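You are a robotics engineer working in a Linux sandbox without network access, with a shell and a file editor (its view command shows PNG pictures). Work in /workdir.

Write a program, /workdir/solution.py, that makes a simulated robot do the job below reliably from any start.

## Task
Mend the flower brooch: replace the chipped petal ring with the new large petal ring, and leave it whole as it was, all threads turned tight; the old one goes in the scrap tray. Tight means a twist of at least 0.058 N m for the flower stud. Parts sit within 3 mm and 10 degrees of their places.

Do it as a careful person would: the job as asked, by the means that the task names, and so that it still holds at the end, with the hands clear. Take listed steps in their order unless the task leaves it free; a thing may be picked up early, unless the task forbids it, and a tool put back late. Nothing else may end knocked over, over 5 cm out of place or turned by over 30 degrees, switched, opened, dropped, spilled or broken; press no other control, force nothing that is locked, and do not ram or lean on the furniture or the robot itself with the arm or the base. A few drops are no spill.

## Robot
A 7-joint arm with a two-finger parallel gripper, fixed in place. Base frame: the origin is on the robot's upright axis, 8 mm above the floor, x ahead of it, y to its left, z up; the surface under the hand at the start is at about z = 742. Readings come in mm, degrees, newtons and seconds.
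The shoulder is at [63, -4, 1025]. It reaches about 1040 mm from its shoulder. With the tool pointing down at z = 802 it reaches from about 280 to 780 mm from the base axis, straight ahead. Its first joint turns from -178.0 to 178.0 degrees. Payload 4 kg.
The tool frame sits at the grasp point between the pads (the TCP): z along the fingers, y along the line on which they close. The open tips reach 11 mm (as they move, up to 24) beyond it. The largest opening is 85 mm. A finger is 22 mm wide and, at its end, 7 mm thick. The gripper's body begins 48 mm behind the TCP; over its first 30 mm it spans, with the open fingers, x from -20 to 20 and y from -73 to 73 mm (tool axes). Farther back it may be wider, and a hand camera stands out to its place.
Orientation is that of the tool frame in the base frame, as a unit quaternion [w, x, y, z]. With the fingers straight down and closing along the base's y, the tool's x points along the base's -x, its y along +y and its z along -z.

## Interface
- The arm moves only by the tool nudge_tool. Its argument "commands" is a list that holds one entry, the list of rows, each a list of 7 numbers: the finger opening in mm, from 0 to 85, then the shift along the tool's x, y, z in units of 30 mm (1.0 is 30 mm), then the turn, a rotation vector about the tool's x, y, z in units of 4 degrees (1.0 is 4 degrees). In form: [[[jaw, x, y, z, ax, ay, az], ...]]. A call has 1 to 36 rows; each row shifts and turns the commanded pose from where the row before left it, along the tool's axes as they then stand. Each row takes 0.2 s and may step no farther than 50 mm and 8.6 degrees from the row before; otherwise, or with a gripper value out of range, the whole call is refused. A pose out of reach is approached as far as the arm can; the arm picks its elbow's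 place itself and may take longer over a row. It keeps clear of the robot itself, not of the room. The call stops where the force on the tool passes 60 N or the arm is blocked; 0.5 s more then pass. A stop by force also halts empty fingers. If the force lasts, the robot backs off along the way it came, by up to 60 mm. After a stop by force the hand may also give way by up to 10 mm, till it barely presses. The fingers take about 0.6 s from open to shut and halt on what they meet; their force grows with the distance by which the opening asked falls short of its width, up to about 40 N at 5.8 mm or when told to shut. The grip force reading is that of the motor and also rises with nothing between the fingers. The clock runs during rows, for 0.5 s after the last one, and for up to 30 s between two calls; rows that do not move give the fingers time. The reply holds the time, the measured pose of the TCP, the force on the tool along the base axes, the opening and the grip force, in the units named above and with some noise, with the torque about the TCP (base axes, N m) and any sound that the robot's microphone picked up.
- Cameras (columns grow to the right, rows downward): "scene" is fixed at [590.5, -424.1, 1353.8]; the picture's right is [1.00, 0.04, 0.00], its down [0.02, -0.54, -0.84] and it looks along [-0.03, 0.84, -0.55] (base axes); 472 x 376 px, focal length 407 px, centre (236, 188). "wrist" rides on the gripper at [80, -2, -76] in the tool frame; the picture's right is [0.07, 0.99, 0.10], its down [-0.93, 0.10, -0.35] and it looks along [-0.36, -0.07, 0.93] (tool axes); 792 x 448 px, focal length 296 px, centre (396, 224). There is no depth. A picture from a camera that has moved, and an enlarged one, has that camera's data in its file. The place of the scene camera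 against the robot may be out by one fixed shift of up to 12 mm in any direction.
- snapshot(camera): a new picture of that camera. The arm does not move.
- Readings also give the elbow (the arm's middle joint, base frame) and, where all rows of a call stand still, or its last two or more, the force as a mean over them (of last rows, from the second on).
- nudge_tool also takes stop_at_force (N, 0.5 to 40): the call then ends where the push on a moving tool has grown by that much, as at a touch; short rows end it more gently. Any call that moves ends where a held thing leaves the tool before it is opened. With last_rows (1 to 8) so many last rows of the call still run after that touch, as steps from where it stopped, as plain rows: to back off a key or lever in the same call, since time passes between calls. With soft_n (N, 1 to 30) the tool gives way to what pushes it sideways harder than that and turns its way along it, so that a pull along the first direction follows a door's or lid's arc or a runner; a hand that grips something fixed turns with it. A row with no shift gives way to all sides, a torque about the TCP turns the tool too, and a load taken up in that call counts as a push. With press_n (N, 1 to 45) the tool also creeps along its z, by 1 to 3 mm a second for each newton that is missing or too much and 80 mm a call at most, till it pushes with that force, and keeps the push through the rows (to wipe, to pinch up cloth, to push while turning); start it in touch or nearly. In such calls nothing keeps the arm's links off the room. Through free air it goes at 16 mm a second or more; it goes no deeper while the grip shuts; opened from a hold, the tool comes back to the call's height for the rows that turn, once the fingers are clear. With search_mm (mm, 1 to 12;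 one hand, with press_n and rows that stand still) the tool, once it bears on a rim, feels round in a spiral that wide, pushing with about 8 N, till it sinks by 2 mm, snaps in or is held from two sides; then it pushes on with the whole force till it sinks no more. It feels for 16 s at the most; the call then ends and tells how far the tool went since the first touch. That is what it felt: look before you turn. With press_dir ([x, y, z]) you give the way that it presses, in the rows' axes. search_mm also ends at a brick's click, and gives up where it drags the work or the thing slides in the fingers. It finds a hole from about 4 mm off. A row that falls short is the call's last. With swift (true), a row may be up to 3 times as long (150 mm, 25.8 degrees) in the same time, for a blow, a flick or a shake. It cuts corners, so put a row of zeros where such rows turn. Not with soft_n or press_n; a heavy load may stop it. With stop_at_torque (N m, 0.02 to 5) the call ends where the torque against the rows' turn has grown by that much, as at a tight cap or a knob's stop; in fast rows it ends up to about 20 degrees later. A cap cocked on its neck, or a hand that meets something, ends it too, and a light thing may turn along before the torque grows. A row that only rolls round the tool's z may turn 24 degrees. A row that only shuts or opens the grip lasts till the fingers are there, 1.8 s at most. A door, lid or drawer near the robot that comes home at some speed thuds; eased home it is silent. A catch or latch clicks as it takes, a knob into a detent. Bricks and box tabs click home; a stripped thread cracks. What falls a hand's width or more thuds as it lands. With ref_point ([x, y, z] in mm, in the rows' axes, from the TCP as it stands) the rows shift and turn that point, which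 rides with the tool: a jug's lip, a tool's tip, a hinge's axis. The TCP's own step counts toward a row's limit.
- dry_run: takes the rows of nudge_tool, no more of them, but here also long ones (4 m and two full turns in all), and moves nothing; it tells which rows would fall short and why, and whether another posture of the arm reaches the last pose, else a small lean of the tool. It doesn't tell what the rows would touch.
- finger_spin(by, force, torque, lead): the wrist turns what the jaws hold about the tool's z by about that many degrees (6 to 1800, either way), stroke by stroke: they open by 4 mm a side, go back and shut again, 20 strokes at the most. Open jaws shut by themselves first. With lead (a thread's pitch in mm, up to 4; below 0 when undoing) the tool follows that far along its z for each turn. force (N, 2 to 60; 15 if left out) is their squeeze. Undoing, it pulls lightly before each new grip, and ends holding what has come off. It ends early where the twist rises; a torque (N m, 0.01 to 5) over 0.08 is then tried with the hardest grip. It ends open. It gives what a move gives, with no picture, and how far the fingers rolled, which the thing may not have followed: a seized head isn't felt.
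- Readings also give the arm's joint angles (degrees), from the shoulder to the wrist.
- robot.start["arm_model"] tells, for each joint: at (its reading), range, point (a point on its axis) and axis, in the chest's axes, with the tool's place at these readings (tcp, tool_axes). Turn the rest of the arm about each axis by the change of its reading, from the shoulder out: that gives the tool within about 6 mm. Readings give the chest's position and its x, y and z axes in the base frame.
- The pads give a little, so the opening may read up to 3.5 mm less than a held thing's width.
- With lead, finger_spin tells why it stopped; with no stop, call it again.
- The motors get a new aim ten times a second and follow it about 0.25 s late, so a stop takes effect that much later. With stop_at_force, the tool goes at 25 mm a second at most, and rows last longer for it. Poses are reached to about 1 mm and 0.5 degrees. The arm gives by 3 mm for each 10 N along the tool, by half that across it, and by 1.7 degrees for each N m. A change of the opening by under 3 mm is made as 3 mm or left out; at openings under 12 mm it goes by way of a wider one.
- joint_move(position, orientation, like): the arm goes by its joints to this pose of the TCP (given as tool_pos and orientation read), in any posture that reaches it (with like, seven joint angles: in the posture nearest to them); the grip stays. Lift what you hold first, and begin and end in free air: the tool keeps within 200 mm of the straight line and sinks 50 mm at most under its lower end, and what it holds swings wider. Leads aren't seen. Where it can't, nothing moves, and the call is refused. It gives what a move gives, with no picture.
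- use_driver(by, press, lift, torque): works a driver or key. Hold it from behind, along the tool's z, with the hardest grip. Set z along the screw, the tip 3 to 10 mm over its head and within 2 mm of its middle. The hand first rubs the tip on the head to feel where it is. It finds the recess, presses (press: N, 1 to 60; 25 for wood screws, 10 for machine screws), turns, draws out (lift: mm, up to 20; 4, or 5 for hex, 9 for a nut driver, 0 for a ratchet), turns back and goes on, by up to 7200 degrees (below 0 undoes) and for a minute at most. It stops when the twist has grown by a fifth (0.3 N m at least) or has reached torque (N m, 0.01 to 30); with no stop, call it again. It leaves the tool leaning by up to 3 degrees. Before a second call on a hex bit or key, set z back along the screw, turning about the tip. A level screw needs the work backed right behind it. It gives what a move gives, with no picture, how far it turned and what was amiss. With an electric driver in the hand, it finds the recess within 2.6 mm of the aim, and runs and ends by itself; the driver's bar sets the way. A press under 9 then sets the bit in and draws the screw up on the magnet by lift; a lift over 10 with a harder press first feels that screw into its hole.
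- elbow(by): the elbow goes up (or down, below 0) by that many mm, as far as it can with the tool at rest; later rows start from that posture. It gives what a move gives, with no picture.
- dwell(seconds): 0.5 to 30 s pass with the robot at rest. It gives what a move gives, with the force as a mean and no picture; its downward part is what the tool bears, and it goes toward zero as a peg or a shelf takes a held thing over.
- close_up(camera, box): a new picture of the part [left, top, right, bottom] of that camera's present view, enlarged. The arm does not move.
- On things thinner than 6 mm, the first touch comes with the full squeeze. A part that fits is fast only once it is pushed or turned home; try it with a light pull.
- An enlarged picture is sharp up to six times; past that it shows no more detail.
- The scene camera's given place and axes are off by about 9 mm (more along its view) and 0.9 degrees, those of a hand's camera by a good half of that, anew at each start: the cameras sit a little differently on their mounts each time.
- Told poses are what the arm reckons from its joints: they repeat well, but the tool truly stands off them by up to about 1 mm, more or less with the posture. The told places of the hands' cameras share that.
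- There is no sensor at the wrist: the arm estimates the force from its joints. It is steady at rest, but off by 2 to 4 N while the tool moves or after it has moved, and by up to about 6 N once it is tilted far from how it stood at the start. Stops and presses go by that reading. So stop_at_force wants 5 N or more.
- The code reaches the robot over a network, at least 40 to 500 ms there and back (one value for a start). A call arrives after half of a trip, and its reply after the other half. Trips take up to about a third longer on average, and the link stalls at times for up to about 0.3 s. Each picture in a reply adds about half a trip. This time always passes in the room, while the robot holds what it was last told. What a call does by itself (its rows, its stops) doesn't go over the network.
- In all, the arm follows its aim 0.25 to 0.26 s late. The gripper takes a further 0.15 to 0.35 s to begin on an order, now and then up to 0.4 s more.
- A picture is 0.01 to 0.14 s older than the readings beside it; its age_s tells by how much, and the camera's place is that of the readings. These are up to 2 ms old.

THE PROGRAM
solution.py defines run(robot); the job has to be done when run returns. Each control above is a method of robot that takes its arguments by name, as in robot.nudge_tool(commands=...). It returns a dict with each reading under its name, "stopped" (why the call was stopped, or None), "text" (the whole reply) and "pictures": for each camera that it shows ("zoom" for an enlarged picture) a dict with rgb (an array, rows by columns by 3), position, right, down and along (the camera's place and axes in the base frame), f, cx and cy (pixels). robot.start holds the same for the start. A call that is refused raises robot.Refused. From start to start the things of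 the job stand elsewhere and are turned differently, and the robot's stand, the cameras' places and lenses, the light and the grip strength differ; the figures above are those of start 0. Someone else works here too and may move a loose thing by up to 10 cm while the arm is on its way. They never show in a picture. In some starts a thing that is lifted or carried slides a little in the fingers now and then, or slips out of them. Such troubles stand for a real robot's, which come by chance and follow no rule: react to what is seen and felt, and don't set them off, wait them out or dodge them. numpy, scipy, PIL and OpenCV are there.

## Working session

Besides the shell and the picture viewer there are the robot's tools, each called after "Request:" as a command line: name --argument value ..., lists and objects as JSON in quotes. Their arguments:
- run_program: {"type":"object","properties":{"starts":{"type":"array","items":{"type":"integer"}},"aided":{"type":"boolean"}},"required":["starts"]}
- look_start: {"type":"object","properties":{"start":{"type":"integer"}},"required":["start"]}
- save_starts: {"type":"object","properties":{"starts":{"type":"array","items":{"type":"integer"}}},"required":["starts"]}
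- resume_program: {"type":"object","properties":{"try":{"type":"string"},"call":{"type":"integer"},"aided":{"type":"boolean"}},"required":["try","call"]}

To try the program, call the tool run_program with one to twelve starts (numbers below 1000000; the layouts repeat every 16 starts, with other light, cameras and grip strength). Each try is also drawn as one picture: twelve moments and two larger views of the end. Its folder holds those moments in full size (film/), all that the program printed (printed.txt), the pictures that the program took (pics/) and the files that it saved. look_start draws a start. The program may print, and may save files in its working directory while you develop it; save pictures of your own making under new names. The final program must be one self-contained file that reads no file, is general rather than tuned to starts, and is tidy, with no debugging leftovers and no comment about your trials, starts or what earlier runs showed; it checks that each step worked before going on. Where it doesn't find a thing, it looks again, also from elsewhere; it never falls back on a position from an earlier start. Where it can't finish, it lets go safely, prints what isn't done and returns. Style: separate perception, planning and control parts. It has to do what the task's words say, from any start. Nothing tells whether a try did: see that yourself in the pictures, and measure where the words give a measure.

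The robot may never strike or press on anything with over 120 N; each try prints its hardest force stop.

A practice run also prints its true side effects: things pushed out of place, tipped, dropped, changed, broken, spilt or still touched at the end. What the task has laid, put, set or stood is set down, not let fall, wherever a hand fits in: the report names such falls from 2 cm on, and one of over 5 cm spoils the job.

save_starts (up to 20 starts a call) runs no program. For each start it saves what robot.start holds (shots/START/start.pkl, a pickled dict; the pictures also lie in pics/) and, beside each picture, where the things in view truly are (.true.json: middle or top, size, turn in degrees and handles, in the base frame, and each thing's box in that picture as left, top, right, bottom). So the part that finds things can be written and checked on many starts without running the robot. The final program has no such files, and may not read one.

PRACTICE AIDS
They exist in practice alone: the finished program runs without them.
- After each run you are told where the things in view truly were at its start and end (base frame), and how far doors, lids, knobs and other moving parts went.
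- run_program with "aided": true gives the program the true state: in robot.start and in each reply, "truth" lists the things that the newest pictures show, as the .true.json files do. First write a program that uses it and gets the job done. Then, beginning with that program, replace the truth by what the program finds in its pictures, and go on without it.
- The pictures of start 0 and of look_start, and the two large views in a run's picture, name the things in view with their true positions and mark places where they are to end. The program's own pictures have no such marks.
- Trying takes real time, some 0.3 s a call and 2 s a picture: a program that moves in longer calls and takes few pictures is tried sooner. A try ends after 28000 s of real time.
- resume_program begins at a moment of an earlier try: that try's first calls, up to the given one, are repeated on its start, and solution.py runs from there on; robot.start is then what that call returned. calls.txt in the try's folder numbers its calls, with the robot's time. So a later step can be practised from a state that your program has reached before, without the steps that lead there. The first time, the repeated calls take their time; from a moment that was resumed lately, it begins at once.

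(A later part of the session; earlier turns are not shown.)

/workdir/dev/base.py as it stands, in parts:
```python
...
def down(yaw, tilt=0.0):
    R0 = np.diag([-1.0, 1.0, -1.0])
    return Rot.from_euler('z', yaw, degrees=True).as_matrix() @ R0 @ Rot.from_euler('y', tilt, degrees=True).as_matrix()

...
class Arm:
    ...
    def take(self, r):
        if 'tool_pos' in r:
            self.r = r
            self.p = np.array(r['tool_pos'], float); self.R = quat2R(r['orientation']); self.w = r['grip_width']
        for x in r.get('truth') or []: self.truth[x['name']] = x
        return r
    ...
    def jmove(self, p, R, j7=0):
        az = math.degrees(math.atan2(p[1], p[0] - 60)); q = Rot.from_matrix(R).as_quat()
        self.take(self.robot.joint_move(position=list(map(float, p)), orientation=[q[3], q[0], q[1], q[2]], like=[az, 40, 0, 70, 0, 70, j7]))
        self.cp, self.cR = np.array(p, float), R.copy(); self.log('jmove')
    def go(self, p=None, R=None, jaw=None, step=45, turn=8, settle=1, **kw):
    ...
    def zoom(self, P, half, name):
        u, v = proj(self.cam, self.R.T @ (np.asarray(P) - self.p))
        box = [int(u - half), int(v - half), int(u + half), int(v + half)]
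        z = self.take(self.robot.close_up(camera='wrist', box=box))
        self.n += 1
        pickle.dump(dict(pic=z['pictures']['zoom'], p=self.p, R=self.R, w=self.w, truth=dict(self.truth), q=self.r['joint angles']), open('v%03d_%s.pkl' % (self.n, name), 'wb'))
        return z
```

```bash
cd /workdir; d=$(ls -d runs/* | tail -1); cat $d/printed.txt
```

```text
-4 j7 -99.5 T [0.07, -0.08, 0.0] F [-0.5, 0.1, 0.2] 21.6 0.1 [-154.0, -34.0, -34.0, -34.0] [] None
-4 j7 -96.0 T [0.01, -0.07, -0.01] F [-0.2, 0.0, 0.1] 21.6 0.1 [-154.0, -34.0, -34.0, -34.0] [] None
-4 j7 -92.6 T [-0.04, -0.2, 0.04] F [-0.6, 0.3, -0.2] 21.6 0.1 [-154.0, -34.0, -34.0, -34.0] [] None
-4 j7 -89.0 T [-0.15, -0.06, 0.01] F [-0.3, 0.6, 0.1] 21.6 0.0 [-154.0, -34.0, -34.0, -34.0] [] None
-4 j7 -85.3 T [-0.11, -0.15, 0.12] F [-1.3, 0.2, -0.1] 21.6 0.1 [-154.0, -34.0, -34.0, -34.0] [] None
-4 j7 -81.8 T [0.1, -0.22, 0.11] F [-1.4, -0.5, 0.1] 21.6 0.1 [-154.0, -34.0, -34.0, -34.0] [] None
4 j7 -85.4 T [0.22, -0.16, 0.09] F [-0.9, -1.6, -0.5] 21.6 0.0 [-154.0, -34.0, -34.0, -34.0] [] None
4 j7 -88.7 T [0.19, -0.27, 0.04] F [-1.6, -1.2, -0.2] 21.6 0.0 [-154.0, -34.0, -34.0, -34.0] [] None
4 j7 -92.3 T [-0.01, -0.36, 0.09] F [-1.8, -0.4, 0.3] 21.6 0.1 [-154.0, -34.0, -34.0, -34.0] [] None
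4 j7 -95.9 T [0.05, -0.41, 0.11] F [-2.3, 0.0, 0.8] 21.6 0.1 [-154.0, -34.0, -34.0, -34.0] [] None
4 j7 -99.4 T [0.07, -0.12, 0.17] F [-1.1, -0.5, -0.2] 21.6 0.1 [-154.0, -34.0, -34.0, -34.0] [] None
4 j7 -102.9 T [0.1, -0.11, 0.19] F [-0.9, -0.3, -0.2] 21.6 0.2 [-154.0, -34.0, -34.0, -34.0] [] None
4 j7 -106.5 T [0.09, 0.0, 0.12] F [-0.3, -0.4, 0.3] 21.6 0.1 [-154.0, -34.0, -34.0, -34.0] [] None
4 j7 -109.8 T [0.06, -0.02, -0.06] F [-0.3, 0.0, 0.1] 21.6 0.1 [-154.0, -34.0, -34.0, -34.0] [] None
0 j7 -109.8 T [0.0, -0.05, -0.03] F [0.4, 0.3, 0.1] 13.9 40.1 [-154.0, -34.0, -34.0, -34.0] [] None
2 j7 -111.5 T [-0.04, -0.07, 0.22] F [0.0, 0.1, 0.1] 13.9 39.5 [-156.0, -34.0, -34.0, -34.0] [] None
2 j7 -113.2 T [-0.11, -0.07, 0.13] F [0.0, 0.4, 0.0] 13.9 39.7 [-158.0, -34.0, -34.0, -34.0] [] None
2 j7 -115.1 T [0.03, 0.06, 0.01] F [-0.1, 0.4, 0.0] 13.9 39.8 [-160.0, -34.0, -34.0, -34.0] [] None
2 j7 -116.8 T [0.0, -0.12, 0.05] F [-0.1, 0.3, 0.2] 13.9 39.9 [-162.0, -35.0, -34.0, -34.0] [] None
2 j7 -118.7 T [0.04, -0.23, 0.02] F [-0.9, 0.0, -0.2] 13.9 39.4 [-164.0, -35.0, -34.0, -34.0] [] None
2 j7 -120.4 T [-0.06, -0.18, 0.1] F [-0.8, 0.1, -0.5] 13.9 40.2 [-166.0, -35.0, -34.0, -34.0] [] None
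2 j7 -122.1 T [0.07, -0.15, 0.15] F [-0.2, 0.4, -0.3] 13.9 39.8 [-168.0, -35.0, -35.0, -34.0] [] None
2 j7 -123.9 T [-0.19, -0.13, 0.16] F [-0.5, 0.6, -0.4] 13.9 39.0 [-170.0, -35.0, -35.0, -34.0] [] None
2 j7 -125.6 T [-0.03, -0.06, 0.1] F [-0.5, 0.3, -0.4] 13.9 39.6 [-172.0, -36.0, -35.0, -34.0] [] None
2 j7 -127.3 T [0.01, -0.02, 0.02] F [-0.4, 0.2, -0.7] 13.9 39.9 [-174.0, -36.0, -35.0, -34.0] [] None
2 j7 -129.0 T [-0.09, -0.01, 0.19] F [-0.1, 0.5, -0.8] 13.9 39.8 [-175.0, -36.0, -35.0, -34.0] [] None
2 j7 -130.7 T [0.06, -0.05, 0.13] F [0.1, -0.1, -1.0] 13.9 39.4 [-177.0, -36.0, -35.0, -34.0] [] None
2 j7 -132.7 T [0.07, 0.06, 0.23] F [0.4, -0.2, -0.3] 13.9 40.0 [-178.0, -37.0, -35.0, -34.0] [] None
2 j7 -134.2 T [-0.01, -0.17, 0.25] F [-0.4, 0.3, -0.6] 13.9 39.8 [-179.0, -37.0, -35.0, -34.0] [] None
2 j7 -135.9 T [-0.03, 0.11, 0.25] F [-0.2, 0.0, -0.4] 13.9 40.0 [-179.0, -37.0, -35.0, -34.0] [] None
2 j7 -137.8 T [-0.04, -0.12, 0.2] F [-0.9, 0.8, -0.5] 13.9 39.8 [-180.0, -37.0, -36.0, -34.0] [] None
2 j7 -139.5 T [-0.16, -0.02, 0.31] F [-0.9, 0.5, -0.3] 13.9 40.0 [180.0, -37.0, -36.0, -34.0] [] None
2 j7 -141.2 T [0.04, 0.07, 0.2] F [-0.4, 0.0, 0.0] 13.9 40.2 [180.0, -38.0, -36.0, -34.0] [] None
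2 j7 -142.9 T [0.03, -0.14, 0.0] F [-1.4, 0.4, 0.5] 13.9 39.8 [179.0, -38.0, -36.0, -34.0] [] None
2 j7 -144.5 T [-0.05, -0.13, 0.1] F [-1.2, -0.1, -0.1] 13.9 40.0 [179.0, -38.0, -36.0, -34.0] [] None
5 j7 -149.1 T [0.06, -0.09, 0.32] F [-0.8, -0.7, -0.1] 13.9 39.6 [179.0, -38.0, -36.0, -34.0] [] None
5 j7 -153.4 T [0.02, -0.16, 0.13] F [-0.9, -0.2, 0.3] 13.9 39.7 [179.0, -38.0, -36.0, -34.0] [] None
5 j7 -158.1 T [0.15, -0.29, 0.07] F [-1.1, 0.6, -0.7] 13.9 39.7 [179.0, -38.0, -36.0, -34.0] [] None
5 j7 -162.6 T [0.02, -0.12, 0.15] F [-0.9, 0.4, -0.5] 13.9 39.7 [179.0, -38.0, -36.0, -34.0] [] None
5 j7 -166.8 T [0.0, -0.19, 0.13] F [-0.5, 0.5, -0.1] 13.9 39.6 [179.0, -38.0, -36.0, -34.0] [] None
5 j7 -171.2 T [-0.08, -0.34, 0.1] F [-2.1, 0.4, 0.4] 13.9 39.6 [178.0, -38.0, -36.0, -34.0] [] None
5 j7 -175.6 T [0.1, -0.32, 0.09] F [-2.1, -0.6, -0.2] 13.9 39.7 [176.0, -38.0, -36.0, -34.0] [] None
5 j7 -175.2 T [0.18, -0.09, 0.28] F [-0.8, -0.5, -1.2] 13.9 39.9 [175.0, -40.0, -38.0, -35.0] [] None
5 j7 -174.9 T [-0.13, -0.1, 0.15] F [-3.3, -0.2, -1.1] 13.9 39.8 [173.0, -42.0, -39.0, -37.0] [] None
5 j7 -175.3 T [0.0, -0.25, 0.12] F [-1.4, 0.6, -0.1] 13.9 39.9 [170.0, -44.0, -41.0, -39.0] [] None
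5 j7 -175.1 T [0.23, -0.24, 0.01] F [1.5, -2.5, -0.1] 13.9 39.6 [167.0, -47.0, -44.0, -42.0] [] None
5 j7 -175.3 T [-0.01, -0.27, 0.12] F [-1.4, -0.2, -0.6] 13.9 40.5 [167.0, -47.0, -45.0, -42.0] [] None
5 j7 -175.3 T [0.09, -0.25, 0.1] F [-1.9, -0.4, -0.8] 13.9 39.7 [167.0, -47.0, -45.0, -42.0] [] None
5 j7 -175.3 T [0.07, -0.25, 0.11] F [-1.9, -0.2, -0.8] 13.9 39.8 [167.0, -47.0, -45.0, -42.0] [] None
5 j7 -175.3 T [0.05, -0.23, 0.08] F [-1.8, -0.1, -0.7] 13.9 39.5 [167.0, -47.0, -45.0, -42.0] [] None
5 j7 -175.3 T [0.06, -0.24, 0.09] F [-1.8, 0.0, -0.8] 13.9 39.9 [167.0, -47.0, -45.0, -42.0] [] None
5 j7 -175.3 T [0.06, -0.25, 0.08] F [-1.8, 0.0, -0.7] 13.9 39.8 [167.0, -47.0, -45.0, -42.0] [] None
5 j7 -175.3 T [0.05, -0.25, 0.08] F [-1.8, 0.0, -0.7] 13.9 40.1 [167.0, -47.0, -45.0, -42.0] [] None
5 j7 -175.3 T [0.06, -0.24, 0.09] F [-1.8, 0.1, -0.8] 13.9 40.2 [167.0, -47.0, -45.0, -42.0] [] None
5 j7 -175.3 T [0.05, -0.23, 0.08] F [-1.8, 0.0, -0.7] 13.9 39.5 [167.0, -47.0, -45.0, -42.0] [] None
5 j7 -175.3 T [0.04, -0.25, 0.08] F [-1.7, 0.1, -0.6] 13.9 40.1 [167.0, -47.0, -45.0, -42.0] [] None
5 j7 -175.3 T [0.04, -0.24, 0.08] F [-1.7, 0.1, -0.7] 13.9 39.5 [167.0, -47.0, -45.0, -42.0] [] None
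5 j7 -175.3 T [0.04, -0.24, 0.09] F [-1.7, 0.1, -0.7] 13.9 40.2 [167.0, -47.0, -45.0, -42.0] [] None
5 j7 -175.3 T [0.05, -0.23, 0.07] F [-1.7, 0.1, -0.8] 13.9 39.0 [167.0, -47.0, -45.0, -42.0] [] None
5 j7 -175.3 T [0.05, -0.23, 0.06] F [-1.7, 0.1, -0.8] 13.9 39.5 [167.0, -47.0, -45.0, -42.0] [] None
5 j7 -175.4 T [0.05, -0.25, 0.09] F [-1.7, 0.1, -0.7] 13.9 39.9 [167.0, -47.0, -45.0, -42.0] [] None
5 j7 -175.4 T [0.06, -0.22, 0.05] F [-1.6, 0.1, -0.7] 13.9 40.1 [167.0, -47.0, -45.0, -42.0] [] None
5 j7 -175.4 T [0.05, -0.24, 0.09] F [-1.7, 0.1, -0.7] 13.9 39.9 [167.0, -47.0, -45.0, -42.0] [] None
5 j7 -175.4 T [0.04, -0.22, 0.07] F [-1.7, 0.1, -0.8] 13.9 40.0 [167.0, -47.0, -45.0, -42.0] [] None
5 j7 -175.4 T [0.04, -0.23, 0.08] F [-1.6, 0.1, -0.7] 13.9 39.7 [167.0, -47.0, -45.0, -42.0] [] None
```

```bash
cd /workdir; cat dev/base.py > solution.py; cat >> solution.py <<'E'

def run(robot):
    a = Arm(robot); a.log=lambda t: None
    S,W,C,N,V='flower stud','small petal ring','chipped petal ring','large petal ring','brooch vise'
    def save(z,key,name):
        a.n+=1
        pickle.dump(dict(pic=z['pictures'][key], p=a.p, R=a.R, w=a.w, truth=dict(a.truth), q=a.r['joint angles']), open('v%03d_%s.pkl' % (a.n, name), 'wb'))
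    s = np.array(a.truth[W]['centre'])
    az = math.degrees(math.atan2(s[1], s[0]-60)); out=np.array([math.cos(math.radians(az)),math.sin(math.radians(az)),0])
    Y=az-180
    a.jmove(s-60*out+[0,0,190],down(Y))
    print(a.r['joint angles'])
    save(a.take(robot.snapshot(camera='wrist')),'wrist','survey')
    for box in ([0,60,440,309],[352,60,792,309]):
        save(a.take(robot.close_up(camera='wrist',box=box)),'zoom','tile')
    a.zoom(s,50,'far')
    a.zoom(a.truth[N]['centre'],50,'nfar')
    a.go(s+[0,0,110],down(Y)); a.zoom(s,60,'cal')
    a.go(s+[0,0,50],down(Y+150)); a.zoom(s,75,'cal')
    a.go(s+[0,0,50],down(Y+70)); a.zoom(s,75,'cal')
    a.go(s+[0,0,50],down(Y-110)); a.zoom(s,75,'cal')
    for t in (-25,25):
        R=down(Y)@Rot.from_euler('x',t,degrees=True).as_matrix()
        a.go(s-65*R[:,2],R,turn=4); a.zoom(s,75,'cal'); print(a.p-a.cp,a.r['joint angles'])
    a.go(s-70*out+[0,0,55],down(Y),turn=4); a.zoom(s,85,'cal')
    a.go(s+[0,0,50],down(Y)); a.zoom(s,75,'cal')
    print(a.r['joint angles'])
    t=np.array(a.truth['brooch scrap']['top'])
    a.go([t[0]-50*out[0],t[1]-50*out[1],s[2]+70],down(Y)); save(a.take(robot.snapshot(camera='wrist')),'wrist','tray')
    n=np.array(a.truth[N]['centre'])
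    a.go([n[0]-60*out[0],n[1]-60*out[1],s[2]+70],down(Y)); save(a.take(robot.snapshot(camera='wrist')),'wrist','nwide')
    print(n,a.truth[N]['centre'])
    n=np.array(a.truth[N]['centre'])
    a.go(n-70*out+[0,0,60]); a.zoom(n,85,'new')
    a.go(n+[0,0,50]); a.zoom(n,80,'new')
    print(n,a.truth[N]['centre'], a.p-a.cp)
    a.go(n+[0,0,150])
E
```

```text
(no output)
```

Request:
run_program --starts '[0,1,2,3,4,5,6,7,8,9,10,11]' --aided true

```text
start 0: the program ran to its end; ended at 44 s after 32 calls; force stops 1, the hardest at 80 N; side effects: brooch scrap tipped; picture: runs/007_start0/film.png
truly, at the start (base frame, mm): brooch vise middle [583.0, 286.0, 785.0], turned -34.0 degrees; large petal ring middle [731.0, 163.0, 758.0], turned -21.0 degrees; small petal ring middle [583.0, 286.0, 818.0], turned -34.0 degrees; flower stud middle [583.0, 286.0, 830.0], turned -179.0 degrees; chipped petal ring middle [583.0, 286.0, 810.0], turned -34.0 degrees; brooch scrap top [389.0, 403.0, 746.0], turned -59.0 degrees; scrap tray middle [389.0, 403.0, 753.0], turned -59.0 degrees; petal holder middle [716.0, 182.0, 750.0], turned -21.0 degrees
truly, at the end (base frame, mm): brooch vise middle [583.0, 286.0, 785.0], turned -34.0 degrees; large petal ring middle [731.0, 163.0, 758.0], turned -21.0 degrees; small petal ring middle [583.0, 286.0, 818.0], turned -34.0 degrees; flower stud middle [583.0, 286.0, 830.0], turned -179.0 degrees; chipped petal ring middle [583.0, 286.0, 810.0], turned -34.0 degrees; brooch scrap top [324.0, 350.0, 789.0], turned -38.0 degrees; petal holder middle [716.0, 182.0, 750.0], turned -21.0 degrees; leaflet middle [927.0, 444.0, 937.0], turned -46.0 degrees; bracelet sleeve middle [1059.0, 27.0, 749.0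], turned -44.0 degrees; scrap tray middle [320.0, 345.0, 789.0], turned -38.0 degrees
truly, parts that move: label printer power button slides from 0 (shut) to 2 (open) mm: -0 at the start, -0 to -0 on the way, -0 at the end; label printer lid turns from 0 (shut) to 100 (open) degrees: -0 at the start, -0 to -0 on the way, -0 at the end
[29.1, 32.7, 1.1, 68.6, -0.7, 78.7, 0.7]
[ 13.38 -24.    -9.51] [2.0, 80.9, -100.8, 65.6, 86.0, 103.5, 175.2]
[-57.88  45.4  -32.81] [23.4, 68.1, -62.2, 96.9, 102.2, 99.9, 129.1]
[7.8, 67.6, -75.2, 87.2, 89.1, 88.7, 152.2]
[731. 163. 758.] [731.0, 163.0, 758.0]
[731. 163. 758.] [731.0, 163.0, 758.0] [-11.6  -4.6   0.7]

start 1: the program crashed; ended at 11 s after 7 calls; force stops 0; side effects: none; picture: runs/007_start1/film.png
truly, at the start (base frame, mm): brooch vise middle [501.0, 263.0, 802.0], turned -77.0 degrees; large petal ring middle [698.0, 138.0, 775.0], turned 53.0 degrees; small petal ring middle [501.0, 263.0, 836.0], turned -77.0 degrees; flower stud middle [501.0, 263.0, 848.0], turned -77.0 degrees; chipped petal ring middle [501.0, 263.0, 828.0], turned -77.0 degrees; brooch scrap top [383.0, 412.0, 762.0], turned -70.0 degrees; scrap tray middle [383.0, 412.0, 769.0], turned -70.0 degrees
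truly, at the end (base frame, mm): brooch vise middle [501.0, 263.0, 802.0], turned -77.0 degrees; large petal ring middle [698.0, 138.0, 775.0], turned 53.0 degrees; small petal ring middle [501.0, 263.0, 836.0], turned -77.0 degrees; flower stud middle [501.0, 263.0, 848.0], turned -77.0 degrees; chipped petal ring middle [501.0, 263.0, 828.0], turned -77.0 degrees; brooch scrap top [383.0, 412.0, 762.0], turned -70.0 degrees; scrap tray middle [383.0, 412.0, 769.0], turned -70.0 degrees; petal holder middle [684.0, 149.0, 767.0], turned -25.0 degrees
[18.5, 22.1, -17.6, 83.9, 6.6, 75.1, -5.8]
Traceback (most recent call last):
  File "solution.py", line 94, in run
    a.zoom(a.truth[N]['centre'],50,'nfar')
    ~~~~~~^^^^^^^^^^^^^^^^^^^^^^^^^^^^^^^^
  File "solution.py", line 74, in zoom
    z = self.take(self.robot.close_up(camera='wrist', box=box))
                  ~~~~~~~~~~~~~~~~~~~^^^^^^^^^^^^^^^^^^^^^^^^^
Refused: -48 is not a number from 0 to 448

start 2: the program crashed; ended at 50 s after 29 calls; force stops 0; side effects: none; picture: runs/007_start2/film.png
truly, at the start (base frame, mm): brooch vise middle [505.0, 460.0, 797.0], turned -15.0 degrees; large petal ring middle [562.0, 294.0, 770.0], turned -41.0 degrees; small petal ring middle [505.0, 460.0, 829.0], turned -15.0 degrees; flower stud middle [505.0, 460.0, 841.0], turned 137.0 degrees; chipped petal ring middle [505.0, 460.0, 821.0], turned -15.0 degrees; brooch scrap top [235.0, 539.0, 758.0], turned -18.0 degrees
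truly, at the end (base frame, mm): brooch vise middle [505.0, 460.0, 797.0], turned -15.0 degrees; large petal ring middle [562.0, 294.0, 770.0], turned -41.0 degrees; small petal ring middle [505.0, 460.0, 829.0], turned -15.0 degrees; flower stud middle [505.0, 460.0, 841.0], turned 137.0 degrees; chipped petal ring middle [505.0, 460.0, 821.0], turned -15.0 degrees; petal holder middle [563.0, 326.0, 762.0], turned -44.0 degrees; leaflet middle [776.0, 604.0, 949.0], turned -41.0 degrees
truly, parts that move: label printer power button slides from 0 (shut) to 2 (open) mm: -0 at the start, -0 to -0 on the way, -0 at the end; label printer lid turns from 0 (shut) to 100 (open) degrees: -0 at the start, -0 to -0 on the way, -0 at the end
[45.2, 39.1, -1.5, 55.1, 1.0, 85.6, -0.4]
[-0.26  0.4  -0.71] [65.4, 58.1, 15.8, 47.4, 11.4, 80.5, -12.6]
[-0.44  0.2  -0.71] [29.2, 58.2, -8.0, 47.1, -17.9, 81.1, 16.1]
[47.0, 53.4, 3.0, 52.9, -2.5, 73.8, 1.2]
[562. 294. 770.] [562.0, 294.0, 770.0]
Traceback (most recent call last):
  File "solution.py", line 111, in run
    a.go(n-70*out+[0,0,60]); a.zoom(n,85,'new')
                             ~~~~~~^^^^^^^^^^^^
  File "solution.py", line 74, in zoom
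    z = self.take(self.robot.close_up(camera='wrist', box=box))
                  ~~~~~~~~~~~~~~~~~~~^^^^^^^^^^^^^^^^^^^^^^^^^
Refused: -1 is not a number from 0 to 448

start 3: the program crashed; ended at 10 s after 7 calls; force stops 0; side effects: none; picture: runs/007_start3/film.png
truly, at the start (base frame, mm): brooch vise middle [551.0, 179.0, 796.0], turned -81.0 degrees; large petal ring middle [659.0, 94.0, 758.0], turned -36.0 degrees; small petal ring middle [551.0, 179.0, 828.0], turned -81.0 degrees; flower stud middle [551.0, 179.0, 840.0], turned -81.0 degrees; chipped petal ring middle [551.0, 179.0, 821.0], turned -81.0 degrees; brooch scrap top [487.0, 373.0, 757.0], turned -31.0 degrees; petal holder middle [760.0, 62.0, 761.0], turned -40.0 degrees; scrap tray middle [487.0, 373.0, 764.0], turned -31.0 degrees
truly, at the end (base frame, mm): brooch vise middle [551.0, 179.0, 796.0], turned -81.0 degrees; large petal ring middle [659.0, 94.0, 758.0], turned -36.0 degrees; small petal ring middle [551.0, 179.0, 828.0], turned -81.0 degrees; flower stud middle [551.0, 179.0, 840.0], turned -81.0 degrees; chipped petal ring middle [551.0, 179.0, 821.0], turned -81.0 degrees; brooch scrap top [487.0, 373.0, 757.0], turned -31.0 degrees; scrap tray middle [487.0, 373.0, 764.0], turned -31.0 degrees; petal holder middle [760.0, 62.0, 761.0], turned -40.0 degrees
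[9.6, 23.5, -15.5, 82.9, 6.3, 74.6, -5.6]
Traceback (most recent call last):
  File "solution.py", line 94, in run
    a.zoom(a.truth[N]['centre'],50,'nfar')
    ~~~~~~^^^^^^^^^^^^^^^^^^^^^^^^^^^^^^^^
  File "solution.py", line 74, in zoom
    z = self.take(self.robot.close_up(camera='wrist', box=box))
                  ~~~~~~~~~~~~~~~~~~~^^^^^^^^^^^^^^^^^^^^^^^^^
Refused: -69 is not a number from 0 to 448

start 4: the program ran to its end; ended at 45 s after 32 calls; force stops 0; side effects: none; picture: runs/007_start4/film.png
truly, at the start (base frame, mm): brooch vise middle [511.0, 437.0, 795.0], turned -91.0 degrees; large petal ring middle [647.0, 244.0, 768.0], turned -29.0 degrees; small petal ring middle [511.0, 437.0, 828.0], turned -91.0 degrees; flower stud middle [511.0, 437.0, 840.0], turned -91.0 degrees; chipped petal ring middle [511.0, 437.0, 820.0], turned -91.0 degrees; brooch scrap top [331.0, 502.0, 755.0], turned -55.0 degrees; petal holder middle [646.0, 258.0, 760.0], turned -35.0 degrees; scrap tray middle [331.0, 502.0, 762.0], turned -55.0 degrees
truly, at the end (base frame, mm): brooch vise middle [511.0, 437.0, 795.0], turned -91.0 degrees; large petal ring middle [647.0, 244.0, 768.0], turned -29.0 degrees; brooch scrap top [331.0, 502.0, 755.0], turned -55.0 degrees; petal holder middle [646.0, 258.0, 760.0], turned -35.0 degrees; leaflet middle [851.0, 596.0, 946.0], turned -39.0 degrees; scrap tray middle [331.0, 502.0, 762.0], turned -55.0 degrees
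truly, parts that move: label printer print button slides from 0 (shut) to 2 (open) mm: -0 at the start, -0 to -0 on the way, -0 at the end; label printer power button slides from 0 (shut) to 2 (open) mm: -0 at the start, -0 to -0 on the way, -0 at the end; label printer lid turns from 0 (shut) to 100 (open) degrees: -0 at the start, -0 to -0 on the way, -0 at the end
[44.4, 37.4, 1.1, 58.5, -0.8, 84.2, 0.7]
[-0.08 -0.23 -1.11] [63.6, 56.1, 14.5, 52.0, 12.9, 78.2, -14.0]
[-0.12 -0.07 -0.71] [26.3, 56.1, -9.3, 51.9, -16.9, 78.2, 16.5]
[44.8, 51.5, 1.7, 57.0, -1.4, 71.6, 0.7]
[647. 244. 768.] [647.0, 244.0, 768.0]
[647. 244. 768.] [647.0, 244.0, 768.0] [-1.3 -0.1 -1.5]

start 5: the program ran to its end; ended at 55 s after 32 calls; force stops 0; side effects: none; picture: runs/007_start5/film.png
truly, at the start (base frame, mm): brooch vise middle [536.0, 334.0, 797.0], turned -7.0 degrees; large petal ring middle [721.0, 127.0, 769.0], turned -86.0 degrees; small petal ring middle [536.0, 334.0, 830.0], turned -7.0 degrees; flower stud middle [536.0, 334.0, 841.0], turned -7.0 degrees; chipped petal ring middle [536.0, 334.0, 822.0], turned -7.0 degrees; brooch scrap top [497.0, 531.0, 757.0], turned -55.0 degrees; petal holder middle [733.0, 157.0, 762.0], turned -53.0 degrees
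truly, at the end (base frame, mm): brooch vise middle [536.0, 334.0, 797.0], turned -7.0 degrees; large petal ring middle [721.0, 127.0, 769.0], turned -86.0 degrees; small petal ring middle [536.0, 334.0, 830.0], turned -7.0 degrees; flower stud middle [536.0, 334.0, 841.0], turned -7.0 degrees; chipped petal ring middle [536.0, 334.0, 822.0], turned -7.0 degrees; petal holder middle [733.0, 157.0, 762.0], turned -53.0 degrees
truly, parts that move: label printer power button slides from 0 (shut) to 2 (open) mm: -0 at the start, -0 to -0 on the way, -0 at the end
[30.2, 30.9, -8.3, 69.9, 4.3, 79.7, -2.8]
[-0.02  0.81 -1.31] [54.3, 49.1, 8.1, 66.2, 19.5, 72.1, -20.6]
[-0.18  0.29 -1.11] [12.2, 50.2, -16.0, 65.7, -13.0, 70.9, 16.8]
[32.8, 45.1, -4.3, 70.4, 3.5, 64.5, -2.5]
[721. 127. 769.] [721.0, 127.0, 769.0]
[721. 127. 769.] [721.0, 127.0, 769.0] [-0.5  0.5 -0.4]

start 6: the program crashed; ended at 10 s after 7 calls; force stops 0; side effects: none; picture: runs/007_start6/film.png
truly, at the start (base frame, mm): brooch vise middle [574.0, 362.0, 797.0], turned -95.0 degrees; large petal ring middle [689.0, 327.0, 761.0], turned 143.0 degrees; small petal ring middle [574.0, 362.0, 829.0], turned -95.0 degrees; flower stud middle [574.0, 362.0, 841.0], turned -95.0 degrees; chipped petal ring middle [574.0, 362.0, 822.0], turned -95.0 degrees; brooch scrap top [497.0, 586.0, 759.0], turned -54.0 degrees
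truly, at the end (base frame, mm): brooch vise middle [574.0, 362.0, 797.0], turned -95.0 degrees; large petal ring middle [689.0, 327.0, 761.0], turned 143.0 degrees; small petal ring middle [574.0, 362.0, 829.0], turned -95.0 degrees; flower stud middle [574.0, 362.0, 841.0], turned -95.0 degrees; chipped petal ring middle [574.0, 362.0, 822.0], turned -95.0 degrees; brooch scrap top [497.0, 586.0, 759.0], turned -54.0 degrees; scrap tray middle [497.0, 586.0, 766.0], turned -54.0 degrees; petal holder middle [787.0, 290.0, 763.0], turned -21.0 degrees
[34.5, 37.3, -1.2, 58.4, 0.9, 84.1, -0.6]
Traceback (most recent call last):
  File "solution.py", line 94, in run
    a.zoom(a.truth[N]['centre'],50,'nfar')
    ~~~~~~^^^^^^^^^^^^^^^^^^^^^^^^^^^^^^^^
  File "solution.py", line 74, in zoom
    z = self.take(self.robot.close_up(camera='wrist', box=box))
                  ~~~~~~~~~~~~~~~~~~~^^^^^^^^^^^^^^^^^^^^^^^^^
Refused: -34 is not a number from 0 to 448

start 7: the program ran to its end; ended at 47 s after 32 calls; force stops 0; side effects: none; picture: runs/007_start7/film.png
truly, at the start (base frame, mm): brooch vise middle [456.0, 444.0, 792.0], turned -78.0 degrees; large petal ring middle [544.0, 281.0, 764.0], turned -5.0 degrees; small petal ring middle [456.0, 444.0, 826.0], turned -78.0 degrees; flower stud middle [456.0, 444.0, 839.0], turned -78.0 degrees; chipped petal ring middle [456.0, 444.0, 818.0], turned -78.0 degrees; brooch scrap top [265.0, 520.0, 751.0], turned -48.0 degrees; scrap tray middle [265.0, 520.0, 758.0], turned -48.0 degrees; petal holder middle [563.0, 306.0, 756.0], turned -46.0 degrees
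truly, at the end (base frame, mm): brooch vise middle [456.0, 444.0, 792.0], turned -78.0 degrees; large petal ring middle [544.0, 281.0, 764.0], turned -5.0 degrees; small petal ring middle [456.0, 444.0, 826.0], turned -78.0 degrees; flower stud middle [456.0, 444.0, 839.0], turned -78.0 degrees; chipped petal ring middle [456.0, 444.0, 818.0], turned -78.0 degrees; brooch scrap top [265.0, 520.0, 751.0], turned -48.0 degrees; petal holder middle [563.0, 306.0, 756.0], turned -46.0 degrees; leaflet middle [789.0, 604.0, 942.0], turned -41.0 degrees; scrap tray middle [265.0, 520.0, 758.0], turned -48.0 degrees; bracelet sleeve middle [941.0, 181.0, 753.0], turned -39.0 degrees
truly, parts that move: label printer print button slides from 0 (shut) to 2 (open) mm: -0 at the start, -0 to -0 on the way, -0 at the end; label printer power button slides from 0 (shut) to 2 (open) mm: -0 at the start, -0 to -0 on the way, -0 at the end; label printer lid turns from 0 (shut) to 100 (open) degrees: -0 at the start, -0 to -0 on the way, -0 at the end
[47.8, 32.5, -0.4, 67.3, 0.0, 80.4, 0.3]
[-0.4   0.42 -0.61] [69.1, 51.3, 13.3, 62.5, 14.7, 73.0, -17.0]
[-0.   -0.22 -0.81] [28.5, 51.6, -10.8, 62.2, -16.4, 73.0, 18.2]
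[48.3, 47.0, 0.4, 66.9, -0.3, 66.1, 0.1]
[544. 281. 764.] [544.0, 281.0, 764.0]
[544. 281. 764.] [544.0, 281.0, 764.0] [-0.9  0.1 -1.4]

start 8: the program crashed; ended at 8 s after 7 calls; force stops 0; side effects: none; picture: runs/007_start8/film.png
truly, at the start (base frame, mm): brooch vise middle [445.0, 297.0, 787.0], turned -12.0 degrees; large petal ring middle [648.0, 165.0, 748.0], turned -80.0 degrees; small petal ring middle [445.0, 297.0, 820.0], turned -12.0 degrees; flower stud middle [445.0, 297.0, 832.0], turned -12.0 degrees; chipped petal ring middle [445.0, 297.0, 812.0], turned -12.0 degrees; brooch scrap top [349.0, 428.0, 747.0], turned -17.0 degrees; scrap tray middle [349.0, 428.0, 753.0], turned -17.0 degrees
truly, at the end (base frame, mm): brooch vise middle [445.0, 297.0, 787.0], turned -12.0 degrees; large petal ring middle [648.0, 165.0, 748.0], turned -80.0 degrees; small petal ring middle [445.0, 297.0, 820.0], turned -12.0 degrees; flower stud middle [445.0, 297.0, 832.0], turned -12.0 degrees; chipped petal ring middle [445.0, 297.0, 812.0], turned -12.0 degrees; brooch scrap top [349.0, 428.0, 747.0], turned -17.0 degrees; scrap tray middle [349.0, 428.0, 753.0], turned -17.0 degrees; petal holder middle [655.0, 262.0, 751.0], turned -47.0 degrees
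[24.2, 19.4, -18.2, 90.8, 6.1, 71.0, -5.8]
Traceback (most recent call last):
  File "solution.py", line 94, in run
    a.zoom(a.truth[N]['centre'],50,'nfar')
    ~~~~~~^^^^^^^^^^^^^^^^^^^^^^^^^^^^^^^^
  File "solution.py", line 74, in zoom
    z = self.take(self.robot.close_up(camera='wrist', box=box))
                  ~~~~~~~~~~~~~~~~~~~^^^^^^^^^^^^^^^^^^^^^^^^^
Refused: -61 is not a number from 0 to 448

start 9: the program ran to its end; ended at 45 s after 32 calls; force stops 0; side effects: none; picture: runs/007_start9/film.png
truly, at the start (base frame, mm): brooch vise middle [488.0, 478.0, 787.0], turned -31.0 degrees; large petal ring middle [594.0, 212.0, 750.0], turned 142.0 degrees; small petal ring middle [488.0, 478.0, 819.0], turned -31.0 degrees; flower stud middle [488.0, 478.0, 830.0], turned -31.0 degrees; chipped petal ring middle [488.0, 478.0, 811.0], turned -31.0 degrees; brooch scrap top [343.0, 570.0, 748.0], turned -33.0 degrees; scrap tray middle [343.0, 570.0, 755.0], turned -33.0 degrees
truly, at the end (base frame, mm): brooch vise middle [488.0, 478.0, 787.0], turned -31.0 degrees; large petal ring middle [594.0, 212.0, 750.0], turned 142.0 degrees; small petal ring middle [488.0, 478.0, 819.0], turned -31.0 degrees; flower stud middle [488.0, 478.0, 830.0], turned -31.0 degrees; chipped petal ring middle [488.0, 478.0, 811.0], turned -31.0 degrees; brooch scrap top [433.0, 280.0, 748.0], turned -34.0 degrees; scrap tray middle [433.0, 280.0, 755.0], turned -34.0 degrees; petal holder middle [650.0, 382.0, 752.0], turned -74.0 degrees; bracelet sleeve middle [960.0, 182.0, 750.0], turned -43.0 degrees
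truly, parts that move: label printer print button slides from 0 (shut) to 2 (open) mm: -0 at the start, -0 to -0 on the way, -0 at the end; label printer power button slides from 0 (shut) to 2 (open) mm: -0 at the start, -0 to -0 on the way, -0 at the end; label printer lid turns from 0 (shut) to 100 (open) degrees: -0 at the start, -0 to -0 on the way, -0 at the end; seal embosser handle turns from 0 (shut) to 18 (open) degrees: -0 at the start, -0 to -0 on the way, -0 at the end
[48.2, 39.9, 0.6, 55.4, -0.5, 84.9, 0.4]
[ 20.87 -18.72 -10.11] [27.2, 80.5, -99.2, 51.7, 88.3, 103.0, 175.1]
[-68.37  31.02 -33.11] [47.9, 71.0, -58.8, 77.7, 99.8, 100.1, 135.9]
[33.6, 69.7, -71.4, 70.8, 87.3, 90.8, 154.2]
[594. 212. 750.] [594.0, 212.0, 750.0]
[594. 212. 750.] [594.0, 212.0, 750.0] [ 0.3 -0.5 -4.2]

start 10: the program ran to its end; ended at 49 s after 32 calls; force stops 0; side effects: none; picture: runs/007_start10/film.png
truly, at the start (base frame, mm): brooch vise middle [557.0, 324.0, 797.0], turned -4.0 degrees; large petal ring middle [649.0, 152.0, 769.0], turned -137.0 degrees; small petal ring middle [557.0, 324.0, 830.0], turned -4.0 degrees; flower stud middle [557.0, 324.0, 842.0], turned -164.0 degrees; chipped petal ring middle [557.0, 324.0, 822.0], turned -4.0 degrees; brooch scrap top [387.0, 395.0, 757.0], turned -82.0 degrees; petal holder middle [624.0, 167.0, 762.0], turned -61.0 degrees
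truly, at the end (base frame, mm): brooch vise middle [557.0, 324.0, 797.0], turned -4.0 degrees; large petal ring middle [649.0, 152.0, 769.0], turned -137.0 degrees; small petal ring middle [557.0, 324.0, 830.0], turned -4.0 degrees; flower stud middle [557.0, 324.0, 842.0], turned -164.0 degrees; chipped petal ring middle [557.0, 324.0, 822.0], turned -4.0 degrees; brooch scrap top [387.0, 395.0, 757.0], turned -82.0 degrees; petal holder middle [624.0, 167.0, 762.0], turned -61.0 degrees; leaflet middle [898.0, 416.0, 948.0], turned -51.0 degrees; scrap tray middle [387.0, 395.0, 764.0], turned -82.0 degrees
truly, parts that move: label printer power button slides from 0 (shut) to 2 (open) mm: -0 at the start, -0 to -0 on the way, -0 at the end; label printer lid turns from 0 (shut) to 100 (open) degrees: -0 at the start, -0 to -0 on the way, -0 at the end
[31.9, 31.9, -2.1, 67.7, 1.3, 80.2, -0.9]
[-0.5   0.39 -0.91] [54.0, 50.6, 12.9, 63.2, 15.3, 72.9, -17.4]
[-0.4  -0.09 -0.51] [13.1, 51.0, -11.1, 62.7, -16.4, 73.0, 18.4]
[33.1, 46.7, 0.2, 66.7, -0.1, 66.8, -0.1]
[649. 152. 769.] [649.0, 152.0, 769.0]
[649. 152. 769.] [649.0, 152.0, 769.0] [-1.   1.4 -1.1]

start 11: the program crashed; ended at 10 s after 7 calls; force stops 0; side effects: none; picture: runs/007_start11/film.png
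truly, at the start (base frame, mm): brooch vise middle [552.0, 254.0, 793.0], turned 1.0 degrees; large petal ring middle [738.0, 128.0, 765.0], turned 56.0 degrees; small petal ring middle [552.0, 254.0, 827.0], turned 1.0 degrees; flower stud middle [552.0, 254.0, 840.0], turned 112.0 degrees; chipped petal ring middle [552.0, 254.0, 819.0], turned 1.0 degrees; brooch scrap top [419.0, 399.0, 753.0], turned -41.0 degrees
truly, at the end (base frame, mm): brooch vise middle [552.0, 254.0, 793.0], turned 1.0 degrees; large petal ring middle [738.0, 128.0, 765.0], turned 56.0 degrees; small petal ring middle [552.0, 254.0, 827.0], turned 1.0 degrees; flower stud middle [552.0, 254.0, 840.0], turned 112.0 degrees; chipped petal ring middle [552.0, 254.0, 819.0], turned 1.0 degrees; brooch scrap top [419.0, 399.0, 753.0], turned -41.0 degrees; scrap tray middle [419.0, 399.0, 759.0], turned -41.0 degrees; petal holder middle [766.0, 157.0, 757.0], turned -78.0 degrees
[20.2, 27.3, -11.4, 76.7, 5.4, 76.6, -4.5]
Traceback (most recent call last):
  File "solution.py", line 94, in run
    a.zoom(a.truth[N]['centre'],50,'nfar')
    ~~~~~~^^^^^^^^^^^^^^^^^^^^^^^^^^^^^^^^
  File "solution.py", line 74, in zoom
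    z = self.take(self.robot.close_up(camera='wrist', box=box))
                  ~~~~~~~~~~~~~~~~~~~^^^^^^^^^^^^^^^^^^^^^^^^^
Refused: -14 is not a number from 0 to 448
```

```bash
cd /workdir; ls runs/007_start7/*.pkl | tr '\n' ' '; cat > dev/pk.py <<'E'
import sys,pickle
from PIL import Image, ImageDraw
out=sys.argv[1]; nc=int(sys.argv[2]); sc=float(sys.argv[3]); fs=sys.argv[4:]
ims=[Image.fromarray(pickle.load(open(f,'rb'))['pic']['rgb']) for f in fs]
ims=[i.resize((int(i.width*sc),int(i.height*sc)),Image.LANCZOS) for i in ims]
w=max(i.width for i in ims);h=max(i.height for i in ims)
M=Image.new('RGB',(w*nc,h*((len(ims)+nc-1)//nc)))
for k,i in enumerate(ims):
    ImageDraw.Draw(i).text((2,2),fs[k].replace('runs/',''),fill=(0,255,255))
    M.paste(i,(k%nc*w,k//nc*h))
M.save(out)
E
python3 dev/pk.py pics/m.png 3 0.66 runs/007_start7/v001* runs/007_start7/v00[4-9]* runs/007_start7/v01*
```

```text
runs/007_start7/v001_survey.pkl runs/007_start7/v002_tile.pkl runs/007_start7/v003_tile.pkl runs/007_start7/v004_far.pkl runs/007_start7/v005_nfar.pkl runs/007_start7/v006_cal.pkl runs/007_start7/v007_cal.pkl runs/007_start7/v008_cal.pkl runs/007_start7/v009_cal.pkl runs/007_start7/v010_cal.pkl runs/007_start7/v011_cal.pkl runs/007_start7/v012_cal.pkl runs/007_start7/v013_cal.pkl runs/007_start7/v014_tray.pkl runs/007_start7/v015_nwide.pkl runs/007_start7/v016_new.pkl runs/007_start7/v017_new.pkl 
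```

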